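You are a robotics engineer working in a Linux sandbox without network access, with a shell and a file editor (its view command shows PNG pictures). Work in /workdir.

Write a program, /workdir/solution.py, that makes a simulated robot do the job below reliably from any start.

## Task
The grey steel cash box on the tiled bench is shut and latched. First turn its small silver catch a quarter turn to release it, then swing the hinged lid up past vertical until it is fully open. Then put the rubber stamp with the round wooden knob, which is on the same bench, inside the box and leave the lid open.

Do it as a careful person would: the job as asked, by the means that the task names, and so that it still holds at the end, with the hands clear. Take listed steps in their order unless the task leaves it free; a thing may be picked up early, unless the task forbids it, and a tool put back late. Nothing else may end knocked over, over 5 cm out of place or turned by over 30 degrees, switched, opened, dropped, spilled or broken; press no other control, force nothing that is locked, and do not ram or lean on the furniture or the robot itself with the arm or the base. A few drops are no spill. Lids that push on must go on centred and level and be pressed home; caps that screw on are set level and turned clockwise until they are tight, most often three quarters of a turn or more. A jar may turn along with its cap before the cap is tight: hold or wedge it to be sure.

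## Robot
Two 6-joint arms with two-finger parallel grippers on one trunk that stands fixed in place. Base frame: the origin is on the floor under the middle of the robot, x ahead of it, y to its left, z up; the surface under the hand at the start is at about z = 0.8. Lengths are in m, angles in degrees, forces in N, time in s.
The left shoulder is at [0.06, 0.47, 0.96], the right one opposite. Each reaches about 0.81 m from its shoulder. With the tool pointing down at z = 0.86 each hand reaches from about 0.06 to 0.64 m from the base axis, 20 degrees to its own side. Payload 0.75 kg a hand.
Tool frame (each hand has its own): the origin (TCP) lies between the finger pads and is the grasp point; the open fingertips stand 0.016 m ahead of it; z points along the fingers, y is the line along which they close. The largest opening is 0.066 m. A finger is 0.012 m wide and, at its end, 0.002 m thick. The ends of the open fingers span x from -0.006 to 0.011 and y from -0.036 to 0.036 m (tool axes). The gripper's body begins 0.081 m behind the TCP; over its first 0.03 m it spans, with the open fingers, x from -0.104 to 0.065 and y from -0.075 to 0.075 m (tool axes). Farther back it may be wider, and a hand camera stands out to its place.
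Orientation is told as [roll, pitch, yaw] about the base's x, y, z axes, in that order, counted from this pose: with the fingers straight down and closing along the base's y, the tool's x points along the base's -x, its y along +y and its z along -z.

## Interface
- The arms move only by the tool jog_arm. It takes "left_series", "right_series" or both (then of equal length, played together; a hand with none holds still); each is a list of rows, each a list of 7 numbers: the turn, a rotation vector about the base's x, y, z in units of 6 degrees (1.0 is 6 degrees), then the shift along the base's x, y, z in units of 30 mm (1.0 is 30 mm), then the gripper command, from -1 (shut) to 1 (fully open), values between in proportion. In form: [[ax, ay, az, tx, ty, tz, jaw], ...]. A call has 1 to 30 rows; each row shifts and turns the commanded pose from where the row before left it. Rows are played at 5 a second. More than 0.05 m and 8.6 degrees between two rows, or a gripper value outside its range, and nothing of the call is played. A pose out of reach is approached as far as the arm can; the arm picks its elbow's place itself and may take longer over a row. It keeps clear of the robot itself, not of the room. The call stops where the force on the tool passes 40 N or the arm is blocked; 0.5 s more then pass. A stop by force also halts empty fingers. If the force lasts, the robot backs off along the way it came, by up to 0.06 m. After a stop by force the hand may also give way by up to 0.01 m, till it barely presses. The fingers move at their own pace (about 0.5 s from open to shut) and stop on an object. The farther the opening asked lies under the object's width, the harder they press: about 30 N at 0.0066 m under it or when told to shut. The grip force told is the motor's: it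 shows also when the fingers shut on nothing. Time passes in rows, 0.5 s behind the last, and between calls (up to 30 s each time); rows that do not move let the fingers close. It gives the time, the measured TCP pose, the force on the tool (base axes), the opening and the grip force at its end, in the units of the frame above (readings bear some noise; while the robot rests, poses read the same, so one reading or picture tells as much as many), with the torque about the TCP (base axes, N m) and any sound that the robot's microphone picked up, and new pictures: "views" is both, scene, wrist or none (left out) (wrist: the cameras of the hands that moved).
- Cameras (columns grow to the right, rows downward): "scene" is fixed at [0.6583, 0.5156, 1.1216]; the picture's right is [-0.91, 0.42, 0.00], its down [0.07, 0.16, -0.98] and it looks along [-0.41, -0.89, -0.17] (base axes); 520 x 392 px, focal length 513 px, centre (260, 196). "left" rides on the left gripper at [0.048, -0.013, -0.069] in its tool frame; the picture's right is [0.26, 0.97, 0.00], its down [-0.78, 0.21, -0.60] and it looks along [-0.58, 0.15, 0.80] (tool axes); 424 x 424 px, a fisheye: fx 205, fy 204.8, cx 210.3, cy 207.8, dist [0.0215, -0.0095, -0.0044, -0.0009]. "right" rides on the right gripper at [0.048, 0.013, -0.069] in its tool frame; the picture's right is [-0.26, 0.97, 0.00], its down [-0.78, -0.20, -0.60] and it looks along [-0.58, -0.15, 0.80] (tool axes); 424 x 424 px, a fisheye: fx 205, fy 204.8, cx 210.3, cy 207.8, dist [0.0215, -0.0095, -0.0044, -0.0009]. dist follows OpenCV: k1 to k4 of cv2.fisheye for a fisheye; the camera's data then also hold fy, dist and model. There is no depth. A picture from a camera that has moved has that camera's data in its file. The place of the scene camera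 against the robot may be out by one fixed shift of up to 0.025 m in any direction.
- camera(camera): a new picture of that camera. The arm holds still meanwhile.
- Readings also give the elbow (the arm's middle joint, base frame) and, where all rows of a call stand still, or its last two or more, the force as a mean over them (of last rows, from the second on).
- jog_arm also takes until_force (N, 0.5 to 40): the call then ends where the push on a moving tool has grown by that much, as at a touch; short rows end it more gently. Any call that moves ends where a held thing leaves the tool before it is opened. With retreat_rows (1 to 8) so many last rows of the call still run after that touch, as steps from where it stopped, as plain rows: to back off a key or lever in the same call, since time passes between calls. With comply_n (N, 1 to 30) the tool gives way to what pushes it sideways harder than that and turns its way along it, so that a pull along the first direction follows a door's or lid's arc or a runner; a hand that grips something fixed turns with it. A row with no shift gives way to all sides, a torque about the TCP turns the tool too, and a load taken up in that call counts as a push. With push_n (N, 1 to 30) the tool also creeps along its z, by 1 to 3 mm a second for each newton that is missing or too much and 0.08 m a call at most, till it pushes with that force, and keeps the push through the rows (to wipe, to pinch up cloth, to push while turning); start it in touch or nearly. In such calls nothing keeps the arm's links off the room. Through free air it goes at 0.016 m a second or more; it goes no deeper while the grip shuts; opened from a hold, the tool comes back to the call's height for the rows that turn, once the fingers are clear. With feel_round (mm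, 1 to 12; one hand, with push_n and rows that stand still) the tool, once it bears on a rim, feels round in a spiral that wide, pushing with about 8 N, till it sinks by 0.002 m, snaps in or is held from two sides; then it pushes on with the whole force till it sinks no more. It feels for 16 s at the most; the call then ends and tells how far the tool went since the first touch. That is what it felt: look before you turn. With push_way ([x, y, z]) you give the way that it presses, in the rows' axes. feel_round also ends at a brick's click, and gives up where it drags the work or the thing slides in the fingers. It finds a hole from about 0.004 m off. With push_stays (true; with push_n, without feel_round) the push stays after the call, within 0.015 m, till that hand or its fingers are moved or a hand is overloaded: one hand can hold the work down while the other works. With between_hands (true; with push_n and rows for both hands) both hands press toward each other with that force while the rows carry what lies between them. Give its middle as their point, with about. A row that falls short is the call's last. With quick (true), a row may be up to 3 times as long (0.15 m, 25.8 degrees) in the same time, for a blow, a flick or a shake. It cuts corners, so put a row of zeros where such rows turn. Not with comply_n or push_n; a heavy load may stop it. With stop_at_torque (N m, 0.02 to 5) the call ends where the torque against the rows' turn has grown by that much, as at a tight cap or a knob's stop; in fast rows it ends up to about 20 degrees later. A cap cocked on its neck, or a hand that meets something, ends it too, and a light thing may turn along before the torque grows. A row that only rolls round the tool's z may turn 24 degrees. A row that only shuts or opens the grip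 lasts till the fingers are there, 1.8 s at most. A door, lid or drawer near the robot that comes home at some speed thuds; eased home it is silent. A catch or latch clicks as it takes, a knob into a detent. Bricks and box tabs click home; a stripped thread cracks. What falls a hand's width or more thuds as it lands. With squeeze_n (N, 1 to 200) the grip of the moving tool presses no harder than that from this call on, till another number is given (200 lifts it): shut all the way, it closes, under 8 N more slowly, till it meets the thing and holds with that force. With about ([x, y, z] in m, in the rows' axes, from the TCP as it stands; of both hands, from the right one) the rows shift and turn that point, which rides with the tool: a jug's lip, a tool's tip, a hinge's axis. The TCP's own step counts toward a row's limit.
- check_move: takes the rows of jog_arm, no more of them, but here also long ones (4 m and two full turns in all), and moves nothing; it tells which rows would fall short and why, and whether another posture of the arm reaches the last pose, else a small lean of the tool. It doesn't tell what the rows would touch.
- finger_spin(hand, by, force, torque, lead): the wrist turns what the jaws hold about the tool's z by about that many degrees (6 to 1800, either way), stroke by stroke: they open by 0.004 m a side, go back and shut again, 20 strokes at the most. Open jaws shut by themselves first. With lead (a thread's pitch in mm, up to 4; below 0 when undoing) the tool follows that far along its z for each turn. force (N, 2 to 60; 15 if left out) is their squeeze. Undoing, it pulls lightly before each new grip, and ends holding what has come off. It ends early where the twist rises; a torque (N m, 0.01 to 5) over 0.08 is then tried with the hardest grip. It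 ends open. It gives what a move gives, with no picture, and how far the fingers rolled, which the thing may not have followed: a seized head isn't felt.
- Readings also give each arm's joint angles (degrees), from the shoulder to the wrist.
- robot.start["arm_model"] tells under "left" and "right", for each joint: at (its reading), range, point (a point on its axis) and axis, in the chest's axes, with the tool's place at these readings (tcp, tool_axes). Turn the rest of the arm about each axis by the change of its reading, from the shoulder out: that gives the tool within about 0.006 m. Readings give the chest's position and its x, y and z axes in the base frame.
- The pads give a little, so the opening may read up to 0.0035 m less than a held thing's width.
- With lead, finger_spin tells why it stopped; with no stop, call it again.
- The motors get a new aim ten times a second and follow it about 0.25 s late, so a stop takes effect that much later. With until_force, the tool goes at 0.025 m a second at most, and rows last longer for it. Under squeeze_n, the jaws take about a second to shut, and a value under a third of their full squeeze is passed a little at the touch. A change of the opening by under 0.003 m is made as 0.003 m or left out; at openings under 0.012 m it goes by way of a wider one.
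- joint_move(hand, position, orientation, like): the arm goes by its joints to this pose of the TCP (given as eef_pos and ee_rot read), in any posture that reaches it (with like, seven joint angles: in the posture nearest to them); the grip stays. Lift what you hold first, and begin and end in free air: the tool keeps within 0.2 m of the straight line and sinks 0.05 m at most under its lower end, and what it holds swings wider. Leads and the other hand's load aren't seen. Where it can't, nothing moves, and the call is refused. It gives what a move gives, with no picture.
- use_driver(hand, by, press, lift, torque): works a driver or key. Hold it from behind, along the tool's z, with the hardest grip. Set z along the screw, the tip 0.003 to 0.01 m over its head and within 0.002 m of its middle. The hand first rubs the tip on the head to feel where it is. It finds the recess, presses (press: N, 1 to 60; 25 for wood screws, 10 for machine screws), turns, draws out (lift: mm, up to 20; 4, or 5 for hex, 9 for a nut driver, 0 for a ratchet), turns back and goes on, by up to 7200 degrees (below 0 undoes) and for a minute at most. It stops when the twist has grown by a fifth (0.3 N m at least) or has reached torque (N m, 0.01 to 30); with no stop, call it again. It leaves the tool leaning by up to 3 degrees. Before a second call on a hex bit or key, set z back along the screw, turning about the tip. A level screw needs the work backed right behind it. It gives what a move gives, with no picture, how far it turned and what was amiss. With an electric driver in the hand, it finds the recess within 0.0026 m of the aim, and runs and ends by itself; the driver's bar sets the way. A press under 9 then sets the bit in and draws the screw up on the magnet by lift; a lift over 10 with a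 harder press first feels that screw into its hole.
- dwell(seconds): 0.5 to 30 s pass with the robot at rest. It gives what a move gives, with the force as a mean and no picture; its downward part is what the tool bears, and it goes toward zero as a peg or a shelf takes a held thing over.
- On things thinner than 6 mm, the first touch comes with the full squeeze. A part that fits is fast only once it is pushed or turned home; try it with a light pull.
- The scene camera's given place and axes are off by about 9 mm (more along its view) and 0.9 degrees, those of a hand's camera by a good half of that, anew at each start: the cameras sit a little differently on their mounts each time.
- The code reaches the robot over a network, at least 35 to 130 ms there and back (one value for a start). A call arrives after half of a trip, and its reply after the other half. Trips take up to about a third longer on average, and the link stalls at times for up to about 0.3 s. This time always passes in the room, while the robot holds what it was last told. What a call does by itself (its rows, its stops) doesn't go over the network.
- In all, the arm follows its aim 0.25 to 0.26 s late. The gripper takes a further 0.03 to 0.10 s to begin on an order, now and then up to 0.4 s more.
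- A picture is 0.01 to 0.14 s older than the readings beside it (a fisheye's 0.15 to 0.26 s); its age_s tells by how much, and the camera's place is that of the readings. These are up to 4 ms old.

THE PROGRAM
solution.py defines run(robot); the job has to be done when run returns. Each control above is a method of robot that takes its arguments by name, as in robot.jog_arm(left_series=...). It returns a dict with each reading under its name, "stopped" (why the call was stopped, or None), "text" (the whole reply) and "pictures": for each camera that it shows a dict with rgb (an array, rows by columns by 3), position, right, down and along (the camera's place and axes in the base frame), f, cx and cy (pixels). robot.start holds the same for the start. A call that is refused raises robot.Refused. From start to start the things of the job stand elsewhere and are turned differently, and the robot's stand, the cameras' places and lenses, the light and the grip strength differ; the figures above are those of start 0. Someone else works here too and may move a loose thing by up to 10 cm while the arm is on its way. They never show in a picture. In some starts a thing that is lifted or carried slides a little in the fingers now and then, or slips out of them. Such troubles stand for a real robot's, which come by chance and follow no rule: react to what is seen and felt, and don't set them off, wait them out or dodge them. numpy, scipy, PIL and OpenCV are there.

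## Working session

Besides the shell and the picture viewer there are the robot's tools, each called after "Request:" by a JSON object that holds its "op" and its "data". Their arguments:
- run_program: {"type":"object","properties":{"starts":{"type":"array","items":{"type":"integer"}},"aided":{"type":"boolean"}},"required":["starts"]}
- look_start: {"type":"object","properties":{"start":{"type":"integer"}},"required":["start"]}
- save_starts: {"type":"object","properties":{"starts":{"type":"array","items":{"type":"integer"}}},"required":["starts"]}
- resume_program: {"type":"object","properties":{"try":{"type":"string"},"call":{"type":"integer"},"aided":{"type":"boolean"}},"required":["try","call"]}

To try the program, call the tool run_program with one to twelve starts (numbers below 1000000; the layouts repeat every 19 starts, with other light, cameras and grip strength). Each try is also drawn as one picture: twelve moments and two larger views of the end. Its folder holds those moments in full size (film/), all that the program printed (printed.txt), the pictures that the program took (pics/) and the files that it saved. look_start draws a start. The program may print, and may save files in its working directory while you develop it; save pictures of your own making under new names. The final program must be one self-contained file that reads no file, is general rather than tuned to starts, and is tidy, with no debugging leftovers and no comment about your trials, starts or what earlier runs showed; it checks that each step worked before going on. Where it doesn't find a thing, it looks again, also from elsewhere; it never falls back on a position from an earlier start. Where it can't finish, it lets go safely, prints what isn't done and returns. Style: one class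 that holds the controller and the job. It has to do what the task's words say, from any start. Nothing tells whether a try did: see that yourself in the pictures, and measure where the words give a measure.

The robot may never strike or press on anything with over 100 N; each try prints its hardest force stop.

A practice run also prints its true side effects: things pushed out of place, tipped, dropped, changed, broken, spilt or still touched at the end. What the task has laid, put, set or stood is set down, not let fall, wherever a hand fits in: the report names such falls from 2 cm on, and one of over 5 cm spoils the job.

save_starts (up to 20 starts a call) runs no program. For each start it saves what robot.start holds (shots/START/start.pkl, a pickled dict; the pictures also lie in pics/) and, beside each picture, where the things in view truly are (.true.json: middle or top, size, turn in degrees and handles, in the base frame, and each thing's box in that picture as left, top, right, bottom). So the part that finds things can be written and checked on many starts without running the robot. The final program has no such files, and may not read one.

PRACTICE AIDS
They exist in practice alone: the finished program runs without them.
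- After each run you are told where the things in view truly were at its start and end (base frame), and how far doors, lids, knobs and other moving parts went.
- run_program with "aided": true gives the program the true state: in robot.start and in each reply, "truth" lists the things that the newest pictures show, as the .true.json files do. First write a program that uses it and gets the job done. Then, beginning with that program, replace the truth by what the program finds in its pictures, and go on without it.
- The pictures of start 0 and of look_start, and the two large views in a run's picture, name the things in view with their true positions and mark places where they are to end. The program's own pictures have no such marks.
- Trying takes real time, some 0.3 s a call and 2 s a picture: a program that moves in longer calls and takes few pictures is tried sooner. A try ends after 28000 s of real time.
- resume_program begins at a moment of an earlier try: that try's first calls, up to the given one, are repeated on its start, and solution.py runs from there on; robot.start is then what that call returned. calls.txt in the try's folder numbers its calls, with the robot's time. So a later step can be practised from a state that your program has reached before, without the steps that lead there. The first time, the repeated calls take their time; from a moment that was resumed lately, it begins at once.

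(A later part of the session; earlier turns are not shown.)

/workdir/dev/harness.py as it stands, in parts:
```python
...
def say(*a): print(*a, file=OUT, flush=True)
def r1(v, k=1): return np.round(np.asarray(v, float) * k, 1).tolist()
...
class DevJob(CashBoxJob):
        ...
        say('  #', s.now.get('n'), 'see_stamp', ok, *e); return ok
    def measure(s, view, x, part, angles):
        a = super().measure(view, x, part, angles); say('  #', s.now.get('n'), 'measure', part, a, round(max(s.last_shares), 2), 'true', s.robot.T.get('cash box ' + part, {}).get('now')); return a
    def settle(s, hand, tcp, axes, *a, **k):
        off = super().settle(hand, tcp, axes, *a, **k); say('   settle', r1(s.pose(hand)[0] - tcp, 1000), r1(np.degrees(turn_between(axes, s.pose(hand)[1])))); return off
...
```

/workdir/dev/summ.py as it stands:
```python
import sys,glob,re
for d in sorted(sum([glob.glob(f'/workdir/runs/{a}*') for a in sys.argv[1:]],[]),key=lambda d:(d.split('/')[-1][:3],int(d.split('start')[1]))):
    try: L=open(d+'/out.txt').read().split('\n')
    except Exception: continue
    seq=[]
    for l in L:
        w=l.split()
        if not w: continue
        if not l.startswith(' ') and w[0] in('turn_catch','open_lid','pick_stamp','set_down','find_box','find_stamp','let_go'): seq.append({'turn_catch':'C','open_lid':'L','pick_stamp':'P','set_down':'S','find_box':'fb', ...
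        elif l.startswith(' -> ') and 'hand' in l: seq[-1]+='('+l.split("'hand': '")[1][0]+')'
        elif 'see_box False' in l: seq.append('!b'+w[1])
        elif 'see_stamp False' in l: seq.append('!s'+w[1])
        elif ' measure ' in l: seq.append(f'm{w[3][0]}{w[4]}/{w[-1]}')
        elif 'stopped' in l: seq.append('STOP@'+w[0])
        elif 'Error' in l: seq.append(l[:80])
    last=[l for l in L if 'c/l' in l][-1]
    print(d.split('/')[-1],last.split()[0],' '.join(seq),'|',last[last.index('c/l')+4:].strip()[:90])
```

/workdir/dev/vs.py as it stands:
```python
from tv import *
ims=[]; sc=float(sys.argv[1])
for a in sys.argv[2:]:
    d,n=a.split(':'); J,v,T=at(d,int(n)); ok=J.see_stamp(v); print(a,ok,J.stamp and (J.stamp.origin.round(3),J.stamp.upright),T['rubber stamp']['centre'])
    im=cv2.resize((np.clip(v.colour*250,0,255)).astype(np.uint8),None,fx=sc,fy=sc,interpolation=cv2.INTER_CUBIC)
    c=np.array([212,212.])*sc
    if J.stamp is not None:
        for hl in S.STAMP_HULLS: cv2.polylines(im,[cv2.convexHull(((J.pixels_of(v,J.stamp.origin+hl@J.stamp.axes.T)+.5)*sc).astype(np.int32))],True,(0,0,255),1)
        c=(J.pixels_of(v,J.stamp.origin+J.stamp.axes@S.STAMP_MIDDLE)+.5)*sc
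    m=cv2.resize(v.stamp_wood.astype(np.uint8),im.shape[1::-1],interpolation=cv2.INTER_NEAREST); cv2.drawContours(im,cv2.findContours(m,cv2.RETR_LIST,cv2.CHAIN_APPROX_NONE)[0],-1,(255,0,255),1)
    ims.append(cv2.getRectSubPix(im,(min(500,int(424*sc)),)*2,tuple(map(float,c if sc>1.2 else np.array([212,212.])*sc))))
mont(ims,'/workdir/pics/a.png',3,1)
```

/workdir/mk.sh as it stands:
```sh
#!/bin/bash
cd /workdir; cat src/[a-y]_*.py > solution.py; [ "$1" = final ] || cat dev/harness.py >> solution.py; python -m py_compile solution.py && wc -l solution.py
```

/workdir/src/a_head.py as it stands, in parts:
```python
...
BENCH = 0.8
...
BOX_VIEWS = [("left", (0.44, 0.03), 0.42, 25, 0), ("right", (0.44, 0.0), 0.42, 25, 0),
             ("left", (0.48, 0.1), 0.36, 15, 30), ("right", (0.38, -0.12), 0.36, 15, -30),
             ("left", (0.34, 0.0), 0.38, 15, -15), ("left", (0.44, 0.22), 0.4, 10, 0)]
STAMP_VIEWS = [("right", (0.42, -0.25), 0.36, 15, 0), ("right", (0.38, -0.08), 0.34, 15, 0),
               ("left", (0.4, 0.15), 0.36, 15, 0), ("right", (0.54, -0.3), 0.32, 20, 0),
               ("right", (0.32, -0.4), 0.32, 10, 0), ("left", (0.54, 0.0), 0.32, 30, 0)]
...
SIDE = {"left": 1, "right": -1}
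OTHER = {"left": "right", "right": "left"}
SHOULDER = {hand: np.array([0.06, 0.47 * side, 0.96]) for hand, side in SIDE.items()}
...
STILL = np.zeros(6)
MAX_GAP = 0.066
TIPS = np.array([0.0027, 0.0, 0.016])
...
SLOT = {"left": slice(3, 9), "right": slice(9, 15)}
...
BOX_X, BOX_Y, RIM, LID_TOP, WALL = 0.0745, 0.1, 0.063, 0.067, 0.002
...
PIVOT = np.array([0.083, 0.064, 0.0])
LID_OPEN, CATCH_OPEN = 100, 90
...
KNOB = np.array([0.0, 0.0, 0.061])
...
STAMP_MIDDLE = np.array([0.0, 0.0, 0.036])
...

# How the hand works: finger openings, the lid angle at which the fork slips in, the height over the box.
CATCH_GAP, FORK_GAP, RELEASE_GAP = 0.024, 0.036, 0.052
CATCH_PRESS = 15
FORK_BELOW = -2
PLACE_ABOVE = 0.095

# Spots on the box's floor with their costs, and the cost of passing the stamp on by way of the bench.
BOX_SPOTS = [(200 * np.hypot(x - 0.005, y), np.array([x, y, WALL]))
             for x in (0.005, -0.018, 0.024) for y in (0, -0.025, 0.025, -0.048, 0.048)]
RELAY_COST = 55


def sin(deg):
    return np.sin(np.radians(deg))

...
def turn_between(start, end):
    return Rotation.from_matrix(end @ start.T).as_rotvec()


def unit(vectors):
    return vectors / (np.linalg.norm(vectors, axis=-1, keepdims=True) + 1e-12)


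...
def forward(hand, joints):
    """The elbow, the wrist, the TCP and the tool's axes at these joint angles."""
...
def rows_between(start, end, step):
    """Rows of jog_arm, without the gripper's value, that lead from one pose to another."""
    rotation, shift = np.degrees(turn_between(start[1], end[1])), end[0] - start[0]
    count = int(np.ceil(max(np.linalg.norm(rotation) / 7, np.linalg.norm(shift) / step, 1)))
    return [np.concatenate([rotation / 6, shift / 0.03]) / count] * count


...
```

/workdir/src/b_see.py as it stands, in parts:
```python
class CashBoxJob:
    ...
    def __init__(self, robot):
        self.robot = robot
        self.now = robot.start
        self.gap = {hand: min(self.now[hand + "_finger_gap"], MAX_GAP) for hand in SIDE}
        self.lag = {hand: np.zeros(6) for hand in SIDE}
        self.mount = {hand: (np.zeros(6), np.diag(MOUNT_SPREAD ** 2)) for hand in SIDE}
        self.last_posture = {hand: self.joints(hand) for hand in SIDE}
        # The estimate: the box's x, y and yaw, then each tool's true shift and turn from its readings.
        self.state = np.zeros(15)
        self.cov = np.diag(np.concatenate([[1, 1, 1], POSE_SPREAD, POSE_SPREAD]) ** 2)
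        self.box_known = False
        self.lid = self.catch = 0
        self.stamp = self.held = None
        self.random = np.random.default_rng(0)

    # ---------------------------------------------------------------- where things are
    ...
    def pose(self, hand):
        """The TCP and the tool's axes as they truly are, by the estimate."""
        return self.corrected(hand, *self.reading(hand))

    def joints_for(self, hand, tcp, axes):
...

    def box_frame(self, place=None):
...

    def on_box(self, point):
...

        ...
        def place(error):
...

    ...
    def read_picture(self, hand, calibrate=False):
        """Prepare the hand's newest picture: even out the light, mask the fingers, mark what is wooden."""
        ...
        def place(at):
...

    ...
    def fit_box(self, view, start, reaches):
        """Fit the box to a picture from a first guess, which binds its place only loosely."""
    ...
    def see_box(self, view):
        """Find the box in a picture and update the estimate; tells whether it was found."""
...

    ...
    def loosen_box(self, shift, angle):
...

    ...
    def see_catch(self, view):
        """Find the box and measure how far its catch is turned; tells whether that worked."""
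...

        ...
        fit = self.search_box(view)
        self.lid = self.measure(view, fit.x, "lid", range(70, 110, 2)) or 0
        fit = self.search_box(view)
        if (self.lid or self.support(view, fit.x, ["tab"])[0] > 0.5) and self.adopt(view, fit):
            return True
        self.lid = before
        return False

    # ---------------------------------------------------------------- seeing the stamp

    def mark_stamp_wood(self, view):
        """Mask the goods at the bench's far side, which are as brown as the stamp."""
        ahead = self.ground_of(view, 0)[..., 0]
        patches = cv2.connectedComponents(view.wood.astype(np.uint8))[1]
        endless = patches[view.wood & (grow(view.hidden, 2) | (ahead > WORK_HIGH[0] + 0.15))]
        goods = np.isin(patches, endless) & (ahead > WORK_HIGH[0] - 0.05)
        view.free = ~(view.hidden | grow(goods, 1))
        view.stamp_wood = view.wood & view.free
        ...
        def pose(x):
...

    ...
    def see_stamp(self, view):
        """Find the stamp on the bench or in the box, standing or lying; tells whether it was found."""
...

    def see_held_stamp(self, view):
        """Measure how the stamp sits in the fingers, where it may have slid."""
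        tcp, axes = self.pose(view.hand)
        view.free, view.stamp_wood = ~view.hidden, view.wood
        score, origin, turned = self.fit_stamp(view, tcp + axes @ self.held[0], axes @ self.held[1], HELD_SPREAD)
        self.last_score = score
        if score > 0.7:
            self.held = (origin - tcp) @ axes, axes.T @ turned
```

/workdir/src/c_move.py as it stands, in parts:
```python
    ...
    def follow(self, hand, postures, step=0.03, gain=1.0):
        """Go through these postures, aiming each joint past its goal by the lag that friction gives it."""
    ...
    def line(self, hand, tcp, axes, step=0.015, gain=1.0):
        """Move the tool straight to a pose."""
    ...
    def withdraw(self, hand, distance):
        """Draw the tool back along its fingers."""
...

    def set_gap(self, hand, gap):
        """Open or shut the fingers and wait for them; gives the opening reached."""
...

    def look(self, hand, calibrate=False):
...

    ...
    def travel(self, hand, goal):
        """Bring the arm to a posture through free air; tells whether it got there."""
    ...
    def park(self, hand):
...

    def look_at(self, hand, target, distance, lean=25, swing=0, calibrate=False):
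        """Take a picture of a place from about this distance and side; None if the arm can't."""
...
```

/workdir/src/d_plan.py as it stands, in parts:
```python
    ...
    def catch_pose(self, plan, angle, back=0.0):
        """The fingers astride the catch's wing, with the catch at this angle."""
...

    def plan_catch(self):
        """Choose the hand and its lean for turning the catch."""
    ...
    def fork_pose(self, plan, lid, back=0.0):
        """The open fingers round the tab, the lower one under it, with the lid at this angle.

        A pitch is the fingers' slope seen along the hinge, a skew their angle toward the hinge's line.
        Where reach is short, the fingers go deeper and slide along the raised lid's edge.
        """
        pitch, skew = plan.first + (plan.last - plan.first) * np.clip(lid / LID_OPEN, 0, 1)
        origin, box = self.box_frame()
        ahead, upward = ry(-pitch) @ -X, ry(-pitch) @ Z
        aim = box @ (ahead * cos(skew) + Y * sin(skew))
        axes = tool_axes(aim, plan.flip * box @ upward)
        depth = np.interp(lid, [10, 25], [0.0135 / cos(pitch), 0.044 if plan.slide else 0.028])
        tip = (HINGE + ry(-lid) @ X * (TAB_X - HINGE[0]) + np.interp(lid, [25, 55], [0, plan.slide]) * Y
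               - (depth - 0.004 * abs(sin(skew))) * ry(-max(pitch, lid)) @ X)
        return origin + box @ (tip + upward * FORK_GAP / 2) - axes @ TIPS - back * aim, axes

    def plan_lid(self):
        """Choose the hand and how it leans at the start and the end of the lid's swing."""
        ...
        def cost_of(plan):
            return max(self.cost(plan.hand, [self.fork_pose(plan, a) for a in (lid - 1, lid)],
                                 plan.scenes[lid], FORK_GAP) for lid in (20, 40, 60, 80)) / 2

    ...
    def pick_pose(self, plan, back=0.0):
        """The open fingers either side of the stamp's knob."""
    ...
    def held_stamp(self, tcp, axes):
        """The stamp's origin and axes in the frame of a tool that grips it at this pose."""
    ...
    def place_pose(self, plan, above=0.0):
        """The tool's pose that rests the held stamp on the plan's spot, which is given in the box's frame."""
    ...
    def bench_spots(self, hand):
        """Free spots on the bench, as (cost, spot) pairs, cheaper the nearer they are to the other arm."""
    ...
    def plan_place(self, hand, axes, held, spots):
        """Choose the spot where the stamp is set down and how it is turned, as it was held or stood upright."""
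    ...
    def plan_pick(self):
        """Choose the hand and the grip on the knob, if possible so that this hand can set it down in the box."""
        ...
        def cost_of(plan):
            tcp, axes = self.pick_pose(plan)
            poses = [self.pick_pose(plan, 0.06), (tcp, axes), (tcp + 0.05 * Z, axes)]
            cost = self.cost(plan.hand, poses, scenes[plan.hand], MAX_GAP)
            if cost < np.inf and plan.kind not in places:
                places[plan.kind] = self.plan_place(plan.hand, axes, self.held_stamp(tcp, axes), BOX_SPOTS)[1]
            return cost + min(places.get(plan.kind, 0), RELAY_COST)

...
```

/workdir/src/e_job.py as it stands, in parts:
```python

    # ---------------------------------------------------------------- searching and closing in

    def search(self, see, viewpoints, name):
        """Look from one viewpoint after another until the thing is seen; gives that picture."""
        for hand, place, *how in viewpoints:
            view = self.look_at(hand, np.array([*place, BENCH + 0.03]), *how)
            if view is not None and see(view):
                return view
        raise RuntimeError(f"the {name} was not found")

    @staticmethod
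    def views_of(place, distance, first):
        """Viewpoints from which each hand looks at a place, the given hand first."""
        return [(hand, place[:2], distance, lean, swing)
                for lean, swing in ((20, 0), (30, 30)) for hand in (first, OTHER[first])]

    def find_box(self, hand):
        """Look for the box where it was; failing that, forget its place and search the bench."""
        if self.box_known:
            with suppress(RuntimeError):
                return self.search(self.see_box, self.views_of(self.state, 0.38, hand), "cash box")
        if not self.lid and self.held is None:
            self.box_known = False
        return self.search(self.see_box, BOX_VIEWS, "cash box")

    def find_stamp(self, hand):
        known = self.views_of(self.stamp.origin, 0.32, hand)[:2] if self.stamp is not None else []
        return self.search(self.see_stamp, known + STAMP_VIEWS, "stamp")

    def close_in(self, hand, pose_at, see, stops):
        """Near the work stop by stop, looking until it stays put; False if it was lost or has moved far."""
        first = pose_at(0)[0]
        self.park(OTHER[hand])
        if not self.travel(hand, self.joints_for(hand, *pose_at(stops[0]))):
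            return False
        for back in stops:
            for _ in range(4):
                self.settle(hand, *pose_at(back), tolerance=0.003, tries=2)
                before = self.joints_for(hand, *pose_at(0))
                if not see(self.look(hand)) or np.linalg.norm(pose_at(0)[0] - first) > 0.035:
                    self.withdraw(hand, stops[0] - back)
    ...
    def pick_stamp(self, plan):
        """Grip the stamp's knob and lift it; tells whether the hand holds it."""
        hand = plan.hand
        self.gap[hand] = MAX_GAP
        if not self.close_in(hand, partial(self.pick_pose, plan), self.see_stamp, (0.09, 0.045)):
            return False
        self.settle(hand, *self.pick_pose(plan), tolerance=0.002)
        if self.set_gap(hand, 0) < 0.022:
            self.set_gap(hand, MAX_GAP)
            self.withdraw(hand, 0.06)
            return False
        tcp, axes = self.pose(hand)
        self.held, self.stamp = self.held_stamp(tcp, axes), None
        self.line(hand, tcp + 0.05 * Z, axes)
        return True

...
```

View /workdir/pics/a.png

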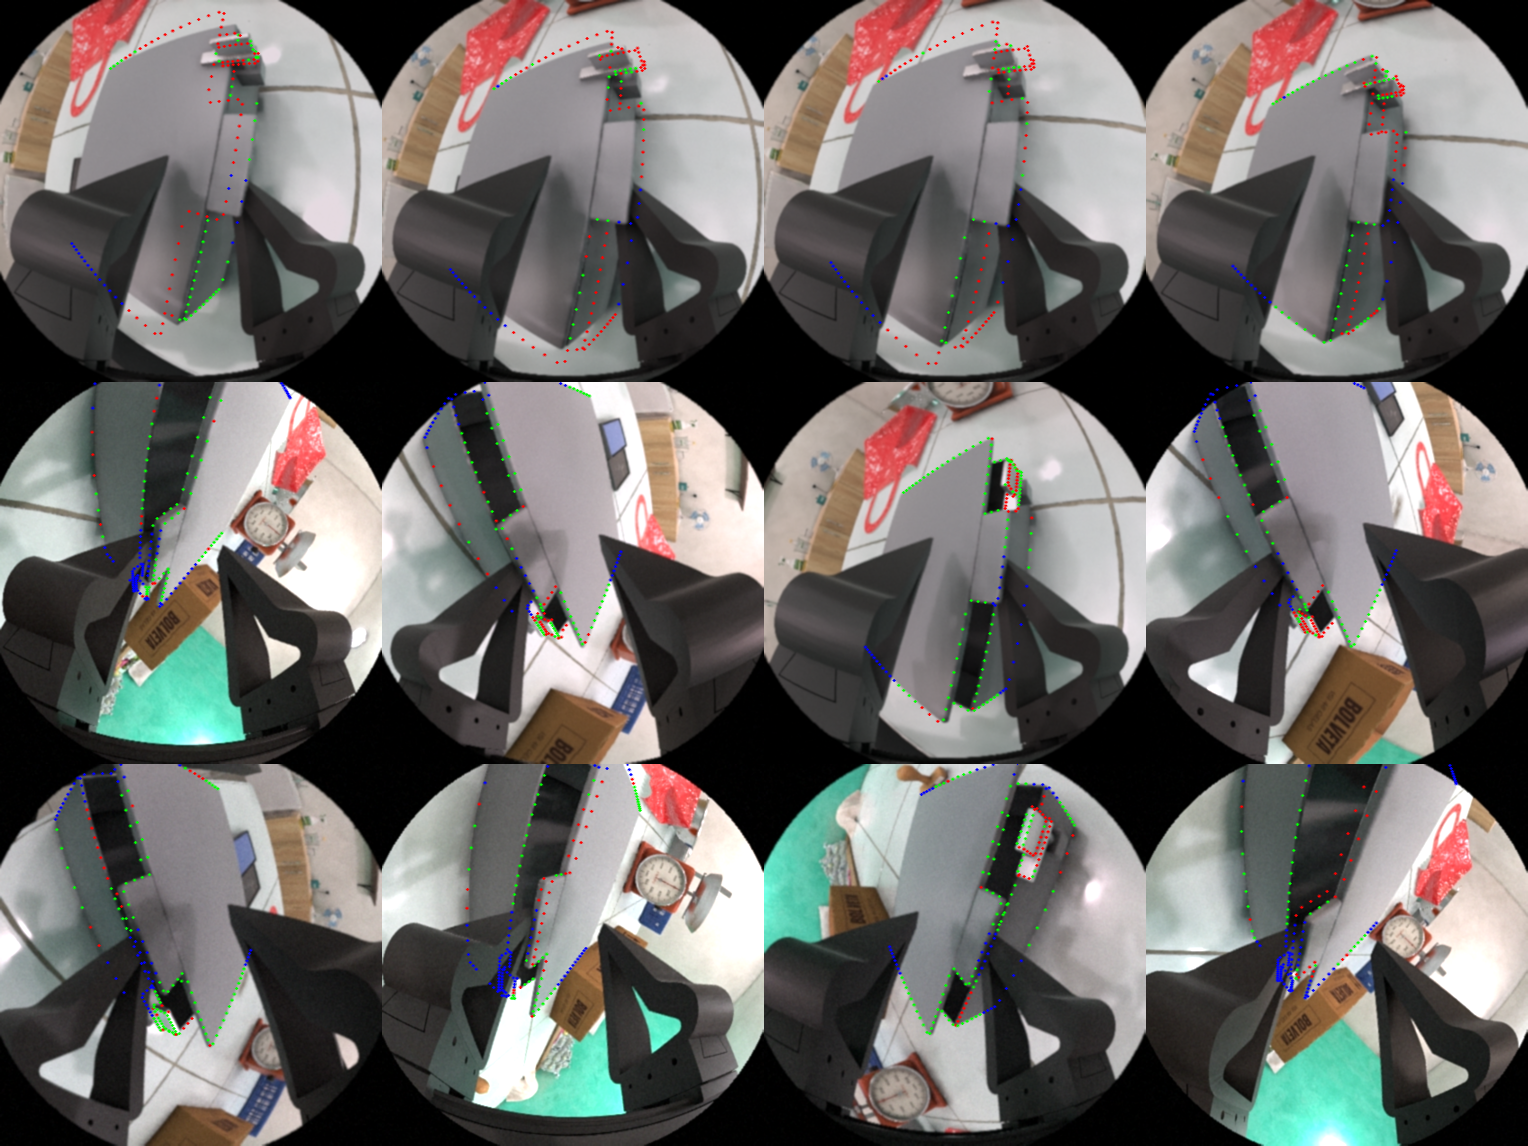

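```bash
cd /workdir && python - <<'E'
def sub(f,a,b,n=1):
    s=open(f).read(); assert s.count(a)>=1,(f,a); 
    if n==1: assert s.count(a)==1,(f,a,s.count(a))
    open(f,'w').write(s.replace(a,b))
A,B,C,D='src/a_head.py','src/b_see.py','src/c_move.py','src/d_plan.py'
sub(A,'''# How the hand works: finger openings, the lid angle at which the fork slips in, the height over the box.
CATCH_GAP, FORK_GAP, RELEASE_GAP = 0.024, 0.036, 0.052
CATCH_PRESS = 15
FORK_BELOW = -2
PLACE_ABOVE = 0.095
''','''# How the hand works: its openings, its press on the catch (N), and the lid angles that the fingers pass through.
CATCH_GAP, FORK_GAP, KNOB_GAP = 0.024, 0.036, 0.052
CATCH_PRESSES = (15, 11, 8)
FORK_BELOW, LID_AJAR = -2, 13
LID_ARC = np.r_[0:14:1.5, 16:85:3, 85:LID_OPEN + 2]

# The distances from its goal at which the hand takes a fresh look.
CATCH_STOPS = (0.05, 0.035, 0.022)
FORK_STOPS = (0.073, 0.061, 0.049, 0.037, 0.025)
KNOB_STOPS = (0.09, 0.065, 0.045)
PLACE_ABOVE = 0.095
''')
sub(B,"        self.stamp = self.held = None\n","        self.stamp = self.held = None\n        self.placed = False\n")
sub(B,'''    # ---------------------------------------------------------------- seeing the stamp
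''','''    def lid_follows(self, view):
        """Whether the picture shows the lid a little way off the rim, and not the whole box tipped up."""
        x, shares = self.state[np.r_[0:3, SLOT[view.hand]]], []
        for angle in range(3, LID_AJAR + 5):
            self.lid = angle
            shares.append(self.fit_box(view, x, (6, 4)).share)
        self.lid = 0
        self.last_shares = shares
        return max(shares) > 0.52

    # ---------------------------------------------------------------- seeing the stamp
''')
sub(B,'''    def see_held_stamp(self, view):
        """Measure how the stamp sits in the fingers, where it may have slid."""
''','''    def see_held_stamp(self, view):
        """Measure how the stamp sits in the fingers, since it may slide there."""
''')
sub(D,'''        return origin + box @ (tip + upward * FORK_GAP / 2) - axes @ TIPS - back * aim, axes
''','''        away = back * aim - 0.5 * max(0, back - FORK_STOPS[-1]) * Z
        return origin + box @ (tip + upward * FORK_GAP / 2) - axes @ TIPS - away, axes
''')
sub(D,'''        Where reach is short, the fingers go deeper and slide along the raised lid's edge.
''','''        Where reach is short, the fingers go deeper and slide along the raised lid's edge.
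        Drawn back, they also rise, so that they come in over the box's top.
''')
sub(D,"RELEASE_GAP","KNOB_GAP")
sub(D,"scenes[plan.hand], MAX_GAP)","scenes[plan.hand], KNOB_GAP)")
sub(D,"for lid in (20, 40, 60, 80)) / 2","for lid in (20, 40, 60, 80)) / 2")
open('src/e_job.py','w').write('''
    # ---------------------------------------------------------------- searching and closing in

    def search(self, see, viewpoints, name):
        """Look from one viewpoint after another until the thing is seen; gives that picture."""
        for hand, place, *how in viewpoints:
            view = self.look_at(hand, np.array([*place, BENCH + 0.03]), *how)
            if view is not None and see(view):
                return view
        raise RuntimeError(f"the {name} was not found")

    @staticmethod
    def views_of(place, distance, first):
        """Viewpoints from which each hand looks at a place, the given hand first."""
        return [(hand, place[:2], distance, lean, swing)
                for lean, swing in ((20, 0), (30, 30)) for hand in (first, OTHER[first])]

    def find_box(self, hand):
        """Look for the box where it was; failing that, doubt its lid or its place and search the bench."""
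        if self.box_known:
            with suppress(RuntimeError):
                return self.search(self.see_box, self.views_of(self.state, 0.38, hand), "cash box")
        if self.lid:
            return self.check_lid()
        self.box_known = False
        return self.search(self.see_box, BOX_VIEWS, "cash box")

    def find_stamp(self, hand):
        known = self.views_of(self.stamp.origin, 0.32, hand)[:2] if self.stamp is not None else []
        return self.search(self.see_stamp, known + STAMP_VIEWS, "stamp")

    def close_in(self, hand, pose_at, see, stops):
        """Near the work stop by stop, correcting the aim by each look; False if it was lost or has moved far."""
        first = pose_at(0)[0]
        self.park(OTHER[hand])
        if not self.travel(hand, self.joints_for(hand, *pose_at(stops[0]))):
            return False
        for back in stops:
            for _ in range(4):
                self.settle(hand, *pose_at(back), tolerance=0.003, tries=2)
                before = self.joints_for(hand, *pose_at(0))
                if not see(self.look(hand)) or np.linalg.norm(pose_at(0)[0] - first) > 0.035:
                    self.withdraw(hand, stops[0] - back)
                    return False
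                after = self.joints_for(hand, *pose_at(0))
                if np.linalg.norm(forward(hand, after)[2] - forward(hand, before)[2]) < 0.003:
                    break
        return True

    # ---------------------------------------------------------------- the catch

    def turn_catch(self):
        """Pinch the catch's wing, turn it, let go and measure how far it has gone."""
        plan = self.plan_catch()
        if plan is None:
            raise RuntimeError("the catch is out of reach")
        hand = plan.hand
        self.gap[hand] = CATCH_GAP
        if not self.close_in(hand, partial(self.catch_pose, plan, self.catch), self.see_box, CATCH_STOPS):
            self.find_box(hand)
            return
        self.settle(hand, *self.catch_pose(plan, self.catch))
        if 0.001 < self.set_gap(hand, 0) < 0.012:
            self.twist_wing(plan)
        self.set_gap(hand, 0.016)
        self.withdraw(hand, 0.05)
        self.loosen_box(0.015, 8)
        self.set_gap(hand, KNOB_GAP)
        if not self.see_catch(self.look(hand)):
            self.search(self.see_catch, self.views_of(self.on_box(PIVOT), 0.25, hand) + BOX_VIEWS, "catch")

    def twist_wing(self, plan):
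        """Turn the pinched wing to its stop, pressing down so that the light box stays put; less after a force stop."""
        poses = [self.catch_pose(plan, angle) for angle in np.linspace(self.catch, CATCH_OPEN + 8, 25)]
        press = partial(self.jog, plan.hand, push_way=[0, 0, -1])
        for force in CATCH_PRESSES:
            reached = np.argmin([np.linalg.norm(turn_between(self.pose(plan.hand)[1], axes)) for _, axes in poses])
            rows = [row for a, b in zip(poses[reached:], poses[reached + 1:]) for row in rows_between(a, b, 0.01)]
            if press([STILL] * 10, push_n=force) and press(rows, push_n=force):
                break
        press([STILL] * 15, push_n=1)

    # ---------------------------------------------------------------- the lid

    def open_lid(self):
        """Slip one finger under the lid's tab, follow the lid's arc to its stop and measure how far it is open."""
        plan = self.plan_lid()
        if plan is None:
            raise RuntimeError("the lid's tab is out of reach")
        hand, start = plan.hand, max(self.lid - 5, FORK_BELOW)
        self.gap[hand] = FORK_GAP
        if not self.close_in(hand, partial(self.fork_pose, plan, start), self.see_box, FORK_STOPS):
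            self.find_box(hand)
            return

        def swing(angles):
            self.follow(hand, [self.joints_for(hand, *self.fork_pose(plan, angle)) for angle in angles])

        self.settle(hand, *self.fork_pose(plan, start))
        if not self.lid:
            start = LID_AJAR + 1
            swing(LID_ARC[LID_ARC < start])
            if not self.lid_follows(self.look(hand)):
                swing(np.linspace(LID_AJAR, FORK_BELOW, 12))
                self.withdraw(hand, 0.05)
                self.loosen_box(0.01, 5)
                self.catch = CATCH_OPEN - 10
                return
        swing(LID_ARC[LID_ARC >= start])
        self.withdraw(hand, 0.05)
        self.lid = LID_OPEN
        self.loosen_box(0.01, 5)
        self.check_lid()

    def check_lid(self):
        """Look at the box from its front and measure how far the lid is open; gives that picture."""
        origin, axes = self.box_frame()
        hand = max(SIDE, key=lambda hand: unit(SHOULDER[hand] - origin) @ axes[:, 0])
        return self.search(self.see_lid, self.views_of(origin, 0.4, hand) + BOX_VIEWS, "lid")

    # ---------------------------------------------------------------- the stamp

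    def holds_stamp(self, hand):
        return self.gap[hand] == 0 and self.now[hand + "_finger_gap"] > 0.012

    def pick_stamp(self, plan):
        """Grip the stamp's knob and lift it; tells whether the fingers closed on it."""
        hand = plan.hand
        self.gap[hand] = KNOB_GAP
        if not self.close_in(hand, partial(self.pick_pose, plan), self.see_stamp, KNOB_STOPS):
            return False
        self.settle(hand, *self.pick_pose(plan), tolerance=0.002)
        if self.set_gap(hand, 0) < 0.022:
            self.set_gap(hand, KNOB_GAP)
            self.withdraw(hand, 0.06)
            return False
        tcp, axes = self.pose(hand)
        self.held, self.stamp = self.held_stamp(tcp, axes), None
        self.line(hand, tcp + 0.05 * Z, axes)
        self.see_held_stamp(self.look(hand))
        return True

    def carry_stamp(self, hand):
        """Bring the held stamp over the box; gives the plan for setting it down, None if it can't go there."""
        def see(view):
            self.see_held_stamp(view)
            slid = np.linalg.norm(turn_between(plan.held[1], self.held[1])) > 0.2
            return self.holds_stamp(hand) and self.see_box(view) and not slid

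        for _ in range(5):
            plan = self.plan_place(hand, self.pose(hand)[1], self.held, BOX_SPOTS)[0]
            if plan is None or not self.holds_stamp(hand):
                break
            if self.close_in(hand, partial(self.place_pose, plan), see, (PLACE_ABOVE,)):
                plan.held = self.held
                return plan
            view = self.look(hand)
            if self.holds_stamp(hand) and not self.see_box(view):
                self.find_box(hand)
        return None

    def go_to_bench(self, hand):
        """Bring the held stamp over a free spot of the bench; gives the plan for setting it down."""
        plan = self.plan_place(hand, self.pose(hand)[1], self.held, self.bench_spots(hand))[0]
        if plan is not None and self.travel(hand, self.joints_for(hand, *self.place_pose(plan, 0.05))):
            return plan
        (tcp, axes), (origin, box) = self.pose(hand), self.box_frame()
        return SimpleNamespace(axes=axes, held=self.held, spot=(tcp - origin) @ box * [1, 1, 0])

    def set_down(self, hand, plan=None):
        """Set the stamp down as planned, else on the bench, and let go; tells whether it was held to the end."""
        if plan is None and self.holds_stamp(hand):
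            plan = self.go_to_bench(hand)
        if self.holds_stamp(hand):
            self.settle(hand, *self.place_pose(plan, 0.025), tolerance=0.004, tries=2)
        kept = self.holds_stamp(hand)
        if kept:
            self.settle(hand, *self.place_pose(plan, -0.002), tolerance=0.003, tries=3)
        self.stamp = SimpleNamespace(origin=np.array([*self.pose(hand)[0][:2], BENCH]), axes=np.eye(3), upright=True)
        self.held = None
        self.set_gap(hand, KNOB_GAP)
        self.withdraw(hand, 0.06)
        return kept

    def move_stamp(self):
        """Take the stamp to the box, or to where the other hand can take it on, then look where it is."""
        plan = self.plan_pick()
        if plan is None:
            raise RuntimeError("the stamp is out of reach")
        if self.pick_stamp(plan):
            self.placed = self.set_down(plan.hand, self.carry_stamp(plan.hand))
        if not (self.stamp_is_inside() and self.see_stamp(self.check_lid())):
            self.find_stamp(plan.hand)

    def stamp_is_inside(self):
        """Whether the stamp, where it was last seen, is within the box's walls."""
        origin, axes = self.box_frame()
        middle = (self.stamp.origin + self.stamp.axes @ STAMP_MIDDLE - origin) @ axes
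        return abs(middle[0]) < BOX_X and abs(middle[1]) < BOX_Y

    # ---------------------------------------------------------------- the job

    def prepare(self):
        """Calibrate the hand cameras, then find the stamp and the box."""
        for hand in SIDE:
            self.read_picture(hand, calibrate=True)
        for hand in SIDE:
            self.set_gap(hand, CATCH_GAP)
            self.look(hand, calibrate=True)
            self.gap[hand] = MAX_GAP
        self.find_stamp("right")
        self.find_box("left")

    def steps_left(self):
        """The steps that the pictures do not show as done, in their order."""
        steps = [("release the catch", self.turn_catch, self.lid or self.catch >= CATCH_OPEN - 7),
                 ("open the lid", self.open_lid, self.lid >= LID_OPEN - 6),
                 ("set the stamp down in the box", self.move_stamp, self.placed and self.stamp_is_inside())]
        return [(name, step) for name, step, done in steps if not done]

    def let_go(self):
        """Set down what is still held and bring both hands clear of the work."""
        for hand in SIDE:
            if self.held is not None and self.gap[hand] == 0:
                self.placed = False
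                self.set_down(hand)
        for hand in SIDE:
            self.park(hand)

    def run(self):
        try:
            self.prepare()
            for _ in range(MAX_STEPS):
                for _, step in self.steps_left()[:1]:
                    step()
        except (RuntimeError, self.robot.Refused) as trouble:
            print(f"Stopped: {trouble}")
        with suppress(self.robot.Refused):
            self.let_go()
        for name, _ in self.steps_left():
            print(f"Not done: {name}")
''')
sub(A,"RELAY_COST = 55\n","RELAY_COST = 55\n\n# How many steps, repeated ones included, are tried before the job is given up.\nMAX_STEPS = 16\n")
sub('src/e_job.py',"        self.held, self.stamp = self.held_stamp(tcp, axes), None\n","        self.held, self.stamp, self.placed = self.held_stamp(tcp, axes), None, False\n")
sub('src/e_job.py',"                self.placed = False\n                self.set_down(hand)","                self.set_down(hand)")
H='dev/harness.py'
sub(H,"    def measure(s,","""    def lid_follows(s, view):
        ok = super().lid_follows(view); s.now.setdefault('asked', []).append(('ajar', ok)); say('  #', s.now.get('n'), 'lid_follows', ok, round(max(s.last_shares), 2), 3 + int(np.argmax(s.last_shares)), 'true', s.robot.T.get('cash box lid', {}).get('now')); return ok
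    def see_held_stamp(s, view):
        super().see_held_stamp(view); say('  #', s.now.get('n'), 'held', round(s.last_score, 2), r1(s.held[0] + s.held[1] @ KNOB, 1000), 'tilt', r1(np.degrees(np.arccos((s.pose(view.hand)[1] @ s.held[1])[2, 2]))))
    def measure(s,""")
sub('dev/summ.py',"        elif ' measure ' in l","        elif 'lid_follows' in l: seq.append('aj'+('' if w[3]=='True' else '!')+w[4])\n        elif ' measure ' in l")
E
./mk.sh
```

```text
1436 solution.py
```

Request:
{"op": "run_program", "data": {"starts": [13,10,17,9,18,16], "aided": true}}

```text
start 13: the program ran to its end; ended at 296 s after 166 calls; force stops 0; side effects: none; picture: runs/019_start13/film.png
truly, at the start (base frame, m): cash box catch middle [0.449, -0.075, 0.873], turned to -0.0 degrees (shut 0.0, open 90.0); cash box lid middle [0.415, 0.017, 0.865], turned to -0.0 degrees (shut 0.0, open 100.0); rubber stamp middle [0.589, -0.242, 0.839], turned -1.0 degrees; cash box middle [0.414, 0.013, 0.834], turned -110.0 degrees; ink pad middle [0.46, 0.3, 0.808], turned -90.0 degrees
truly, at the end (base frame, m): cash box catch middle [0.475, -0.042, 0.873], turned to 90.0 degrees (shut 0.0, open 90.0); cash box lid middle [0.479, 0.142, 0.94], turned to 100.0 degrees (shut 0.0, open 100.0); rubber stamp middle [0.589, -0.242, 0.839], turned -1.0 degrees; cash box middle [0.447, 0.05, 0.834], turned -109.0 degrees; ink pad middle [0.46, 0.3, 0.808], turned -90.0 degrees
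truly, parts that move: cash box catch turns from 0 (shut) to 90 (open) degrees: -0 at the start, -0 to 90 on the way, 90 at the end; cash box lid turns from 0 (shut) to 100 (open) degrees: -0 at the start, -0 to 100 on the way, 100 at the end
Not done: set the stamp down in the box

start 10: the program ran to its end; ended at 194 s after 92 calls; force stops 0; side effects: none; picture: runs/019_start10/film.png
truly, at the start (base frame, m): cash box catch middle [0.383, 0.099, 0.873], turned to -0.0 degrees (shut 0.0, open 90.0); cash box lid middle [0.459, 0.037, 0.865], turned to -0.0 degrees (shut 0.0, open 100.0); rubber stamp middle [0.344, -0.166, 0.839], turned 144.0 degrees; cash box middle [0.458, 0.04, 0.834], turned 100.0 degrees; ink pad middle [0.41, 0.35, 0.808], turned -90.0 degrees
truly, at the end (base frame, m): cash box catch middle [0.389, 0.103, 0.873], turned to 90.0 degrees (shut 0.0, open 90.0); cash box lid middle [0.485, -0.054, 0.94], turned to 100.0 degrees (shut 0.0, open 100.0); rubber stamp middle [0.413, 0.046, 0.841], turned 42.0 degrees; cash box middle [0.462, 0.041, 0.834], turned 104.0 degrees; ink pad middle [0.41, 0.35, 0.808], turned -90.0 degrees
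truly, parts that move: cash box catch turns from 0 (shut) to 90 (open) degrees: -0 at the start, -0 to 90 on the way, 90 at the end; cash box lid turns from 0 (shut) to 100 (open) degrees: -0 at the start, -0 to 100 on the way, 100 at the end; scale needle turns from -60 (shut) to 410 (open) degrees: -0 at the start, -0 to -0 on the way, -0 at the end

start 17: the program ran to its end; ended at 238 s after 125 calls; force stops 0; side effects: none; picture: runs/019_start17/film.png
truly, at the start (base frame, m): cash box catch middle [0.449, 0.039, 0.873], turned to -0.0 degrees (shut 0.0, open 90.0); cash box lid middle [0.543, 0.066, 0.865], turned to -0.0 degrees (shut 0.0, open 100.0); rubber stamp middle [0.494, -0.233, 0.839], turned -26.0 degrees; cash box middle [0.539, 0.068, 0.834], turned 155.0 degrees; ink pad middle [0.46, 0.35, 0.808], turned -90.0 degrees
truly, at the end (base frame, m): cash box catch middle [0.448, 0.045, 0.873], turned to 90.0 degrees (shut 0.0, open 90.0); cash box lid middle [0.631, 0.029, 0.94], turned to 100.0 degrees (shut 0.0, open 100.0); rubber stamp middle [0.525, 0.072, 0.841], turned -41.0 degrees; cash box middle [0.541, 0.067, 0.834], turned 157.0 degrees; ink pad middle [0.46, 0.35, 0.808], turned -90.0 degrees
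truly, parts that move: cash box catch turns from 0 (shut) to 90 (open) degrees: -0 at the start, -0 to 90 on the way, 90 at the end; cash box lid turns from 0 (shut) to 100 (open) degrees: -0 at the start, -0 to 100 on the way, 100 at the end; scale needle turns from -60 (shut) to 410 (open) degrees: -0 at the start, -0 to -0 on the way, -0 at the end; zero screw turns from -150 (shut) to 150 (open) degrees: 0 at the start, 0 to 0 on the way, 0 at the end; dial scale cradle slides from -2 (shut) to 16 (open) mm: -0 at the start, -0 to -0 on the way, -0 at the end

start 9: the program ran to its end; ended at 235 s after 115 calls; force stops 1, the hardest at 40 N; side effects: none; picture: runs/019_start9/film.png
truly, at the start (base frame, m): cash box catch middle [0.45, -0.001, 0.873], turned to -0.0 degrees (shut 0.0, open 90.0); cash box lid middle [0.526, 0.06, 0.865], turned to -0.0 degrees (shut 0.0, open 100.0); rubber stamp middle [0.384, -0.242, 0.839], turned -81.0 degrees; cash box middle [0.523, 0.06, 0.834], turned 177.0 degrees; ink pad middle [0.46, 0.25, 0.808], turned -90.0 degrees
truly, at the end (base frame, m): cash box catch middle [0.353, -0.024, 0.873], turned to 90.0 degrees (shut 0.0, open 90.0); cash box lid middle [0.53, 0.026, 0.94], turned to 100.0 degrees (shut 0.0, open 100.0); rubber stamp middle [0.425, 0.006, 0.841], turned -128.0 degrees; cash box middle [0.432, 0.029, 0.834], turned 178.0 degrees; ink pad middle [0.46, 0.25, 0.808], turned -90.0 degrees
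truly, parts that move: cash box catch turns from 0 (shut) to 90 (open) degrees: -0 at the start, -0 to 90 on the way, 90 at the end; cash box lid turns from 0 (shut) to 100 (open) degrees: -0 at the start, -0 to 100 on the way, 100 at the end; scale needle turns from -60 (shut) to 410 (open) degrees: -0 at the start, -0 to -0 on the way, -0 at the end; dial scale cradle slides from -2 (shut) to 16 (open) mm: -0 at the start, -0 to -0 on the way, -0 at the end; zero screw turns from -150 (shut) to 150 (open) degrees: 0 at the start, 0 to 0 on the way, 0 at the end

start 18: the program ran to its end; ended at 246 s after 117 calls; force stops 0; side effects: none; picture: runs/019_start18/film.png
truly, at the start (base frame, m): cash box catch middle [0.443, 0.013, 0.873], turned to -0.0 degrees (shut 0.0, open 90.0); cash box lid middle [0.504, 0.089, 0.865], turned to -0.0 degrees (shut 0.0, open 100.0); rubber stamp middle [0.312, -0.251, 0.839], turned -13.0 degrees; cash box middle [0.501, 0.088, 0.834], turned -170.0 degrees; ink pad middle [0.41, 0.3, 0.808], turned -90.0 degrees
truly, at the end (base frame, m): cash box catch middle [0.435, 0.016, 0.873], turned to 90.0 degrees (shut 0.0, open 90.0); cash box lid middle [0.596, 0.105, 0.94], turned to 100.0 degrees (shut 0.0, open 100.0); rubber stamp middle [0.498, 0.109, 0.841], turned -41.0 degrees; cash box middle [0.5, 0.086, 0.834], turned -169.0 degrees; ink pad middle [0.41, 0.3, 0.808], turned -90.0 degrees
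truly, parts that move: cash box catch turns from 0 (shut) to 90 (open) degrees: -0 at the start, -0 to 90 on the way, 90 at the end; cash box lid turns from 0 (shut) to 100 (open) degrees: -0 at the start, -0 to 100 on the way, 100 at the end; scale needle turns from -60 (shut) to 410 (open) degrees: -0 at the start, -0 to -0 on the way, -0 at the end; dial scale cradle slides from -2 (shut) to 16 (open) mm: -0 at the start, -0 to -0 on the way, -0 at the end; zero screw turns from -150 (shut) to 150 (open) degrees: 0 at the start, 0 to 0 on the way, 0 at the end

start 16: the program ran to its end; ended at 189 s after 90 calls; force stops 0; side effects: none; picture: runs/019_start16/film.png
truly, at the start (base frame, m): cash box catch middle [0.405, 0.002, 0.873], turned to -0.0 degrees (shut 0.0, open 90.0); cash box lid middle [0.42, 0.098, 0.865], turned to -0.0 degrees (shut 0.0, open 100.0); rubber stamp middle [0.48, -0.122, 0.839], turned 50.0 degrees; cash box middle [0.417, 0.096, 0.834], turned -140.0 degrees; ink pad middle [0.46, 0.3, 0.808], turned -90.0 degrees
truly, at the end (base frame, m): cash box catch middle [0.397, 0.002, 0.873], turned to 90.0 degrees (shut 0.0, open 90.0); cash box lid middle [0.48, 0.167, 0.94], turned to 100.0 degrees (shut 0.0, open 100.0); rubber stamp middle [0.399, 0.084, 0.841], turned 51.0 degrees; cash box middle [0.412, 0.097, 0.834], turned -134.0 degrees; ink pad middle [0.46, 0.3, 0.808], turned -90.0 degrees
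truly, parts that move: cash box catch turns from 0 (shut) to 90 (open) degrees: -0 at the start, -0 to 90 on the way, 90 at the end; cash box lid turns from 0 (shut) to 100 (open) degrees: -0 at the start, -0 to 100 on the way, 100 at the end
```

```bash
cd /workdir; python dev/summ.py 019; awk '/^plan_pick/{n++} n>=1' runs/019_start13/out.txt | cut -c1-150 | head -40
```

```text
019_start9 235.2 fs fb C(r) fb C(r) STOP@81.5 mc90/90.0 L(l) aj0.89 ml100/100.0(r) P S ml100/100.0 LETGO | [90.0, 100.0] [0.432, 0.029, 0.834] 178.0 0 st [0.425, 0.006, 0.841] 0
019_start10 193.6 fs fb C(l) mc90/90.0 L(l) aj0.75 ml98/100.0(r) P S ml100/100.0 LETGO | [90.0, 100.0] [0.462, 0.041, 0.834] 104.0 0 st [0.413, 0.046, 0.841] 0
019_start13 296.4 fs fb C(r) fb C(r) mc90/90.0 L(r) aj0.79 ml100/100.0(r) P fs(r) P fs(r) P fs(r) P fs(r) P fs(r) P fs(r) P fs(r) P fs(r) P fs(r) P fs(r) P fs(r) P fs(r) P fs LETGO | [90.0, 100.0] [0.447, 0.05, 0.834] -109.0 0 st [0.589, -0.242, 0.839] 0
019_start16 189.4 fs fb C(r) mc90/90.0 L(l) aj0.85 ml100/100.0(r) P S ml100/100.0 LETGO | [90.0, 100.0] [0.412, 0.097, 0.834] -134.0 0 st [0.399, 0.084, 0.841] 0
019_start17 237.9 fs fb C(l) mc90/90.0 L(l) aj0.73 ml100/100.0(r) P S fs(l) P S ml102/100.0 LETGO | [90.0, 100.0] [0.541, 0.067, 0.834] 157.0 0 st [0.525, 0.072, 0.841] 0
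019_start18 245.7 fs fb C(l) mc90/90.0 L(l) aj0.7 ml100/100.0(r) P S fs(l) P S ml100/100.0 LETGO | [90.0, 100.0] [0.5, 0.086, 0.834] -169.0 0 st [0.498, 0.109, 0.841] 0
plan_pick
 -> {'hand': 'right', 'kind': ('right', 30, 1, True)} 1.5
pick_stamp
    147.5 r 16  [538.7, -261.5, 929.1] F [2.2, 1.3, 6.2] -0.08 gap 0.052 0.0 c/l [90.0, 100.0] [0.447, 0.05, 0.834] -109.0 0 st [0.589, -0.242, 0.839]
    148.7 r 3  [542.6, -260.2, 939.5] F [6.6, 2.9, -4.6] -0.13 gap 0.052 0.0 c/l [90.0, 100.0] [0.447, 0.05, 0.834] -109.0 0 st [0.589, -0.242, 0.839]
    149.6 r 2  [539.0, -262.6, 934.4] F [1.2, 0.5, 5.0] -0.01 gap 0.052 0.1 c/l [90.0, 100.0] [0.447, 0.05, 0.834] -109.0 0 st [0.589, -0.242, 0.839] 
   settle [-1.3, -1.9, 0.3] [-0.1, 0.0, 0.2]
    150.3 r 1  [538.8, -262.7, 934.1] F [2.6, 1.1, 5.1] -0.03 gap 0.052 0.1 c/l [90.0, 100.0] [0.447, 0.05, 0.834] -109.0 0 st [0.589, -0.242, 0.839] 
  # 22 see_stamp True [608.0, -245.6, 816.8] False 0.75 err [19.0, -3.6, -22.2]
    151.4 r 2  [538.5, -262.7, 933.5] F [-0.2, -0.3, 4.5] -0.04 gap 0.052 0.0 c/l [90.0, 100.0] [0.447, 0.05, 0.834] -109.0 0 st [0.589, -0.242, 0.839
   settle [-0.3, 0.0, -0.6] [0.0, 0.0, 0.0]
find_stamp right
    154.2 r 11  [518.6, -275.3, 1071.9] F [-0.4, 1.1, -8.3] -0.02 gap 0.052 0.0 c/l [90.0, 100.0] [0.447, 0.05, 0.834] -109.0 0 st [0.589, -0.242, 0.8
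    154.9 r 1  [518.6, -275.3, 1072.3] F [1.2, 0.7, -8.1] 0.0 gap 0.052 0.1 c/l [90.0, 100.0] [0.447, 0.05, 0.834] -109.0 0 st [0.589, -0.242, 0.839] 
  # 23 see_stamp True [589.1, -248.9, 837.0] True 0.93 err [0.1, -6.9, -2.0]
plan_pick
 -> {'hand': 'right', 'kind': ('right', 30, 1, True)} 1.5
pick_stamp
    159.3 r 11  [541.6, -254.8, 925.9] F [0.5, -0.1, 4.9] -0.05 gap 0.052 0.0 c/l [90.0, 100.0] [0.447, 0.05, 0.834] -109.0 0 st [0.589, -0.242, 0.839
    160.4 r 3  [542.6, -252.3, 939.8] F [0.1, 1.2, -8.7] 0.1 gap 0.052 0.0 c/l [90.0, 100.0] [0.447, 0.05, 0.834] -109.0 0 st [0.589, -0.242, 0.839] 0
    161.4 r 2  [545.1, -254.7, 938.4] F [1.8, 1.9, 5.6] -0.15 gap 0.052 0.0 c/l [90.0, 100.0] [0.447, 0.05, 0.834] -109.0 0 st [0.589, -0.242, 0.839] 
   settle [1.5, -1.7, 4.4] [0.4, -0.6, -0.1]
    162.1 r 1  [545.0, -254.8, 938.1] F [1.3, 1.9, 6.4] -0.07 gap 0.052 0.0 c/l [90.0, 100.0] [0.447, 0.05, 0.834] -109.0 0 st [0.589, -0.242, 0.839] 
  # 24 see_stamp True [607.0, -245.9, 817.3] False 0.78 err [18.0, -3.9, -21.7]
    163.2 r 2  [544.8, -255.1, 937.6] F [1.2, 0.5, 5.4] -0.12 gap 0.052 0.0 c/l [90.0, 100.0] [0.447, 0.05, 0.834] -109.0 0 st [0.589, -0.242, 0.839] 
   settle [-0.2, -0.3, -0.5] [0.0, 0.0, 0.0]
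find_stamp right
    165.8 r 10  [518.4, -276.2, 1073.5] F [0.0, 0.7, -7.6] -0.02 gap 0.052 0.0 c/l [90.0, 100.0] [0.447, 0.05, 0.834] -109.0 0 st [0.589, -0.242, 0.83
    166.5 r 1  [518.6, -276.3, 1074.4] F [-0.5, 0.6, -7.4] -0.09 gap 0.052 0.1 c/l [90.0, 100.0] [0.447, 0.05, 0.834] -109.0 0 st [0.589, -0.242, 0.83
  # 25 see_stamp True [587.3, -251.4, 837.6] True 0.92 err [-1.7, -9.4, -1.4]
plan_pick
 -> {'hand': 'right', 'kind': ('right', 30, 1, True)} 1.6
pick_stamp
    171.0 r 11  [537.9, -257.7, 928.9] F [3.1, 0.5, 6.2] -0.14 gap 0.052 0.0 c/l [90.0, 100.0] [0.447, 0.05, 0.834] -109.0 0 st [0.589, -0.242, 0.839]
    172.0 r 2  [541.9, -254.6, 934.3] F [-12.7, -6.7, -1.5] 0.1 gap 0.052 0.1 c/l [90.0, 100.0] [0.447, 0.05, 0.834] -109.0 0 st [0.589, -0.242, 0.839
   settle [-0.3, 1.1, -1.2] [-0.1, 0.3, 0.3]
    172.7 r 1  [542.0, -254.6, 934.4] F [-12.3, -5.3, -0.7] 0.07 gap 0.052 0.0 c/l [90.0, 100.0] [0.447, 0.05, 0.834] -109.0 0 st [0.589, -0.242, 0.83
  # 26 see_stamp True [607.0, -246.3, 816.7] False 0.78 err [18.0, -4.3, -22.3]
    173.8 r 2  [542.2, -254.6, 934.4] F [-10.6, -4.8, -0.2] 0.06 gap 0.052 0.0 c/l [90.0, 100.0] [0.447, 0.05, 0.834] -109.0 0 st [0.589, -0.242, 0.83
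   settle [0.2, 0.0, 0.0] [0.0, 0.0, 0.0]
```

```bash
cd /workdir && python dev/vs.py 1.2 019_start13:22 019_start13:24 019_start13:23
```

```text
019_start13:22 True (array([ 0.571, -0.246,  0.829]), False) [0.589, -0.242, 0.839]
019_start13:24 True (array([ 0.57 , -0.246,  0.83 ]), False) [0.589, -0.242, 0.839]
019_start13:23 True (array([ 0.59 , -0.248,  0.798]), True) [0.589, -0.242, 0.839]
```

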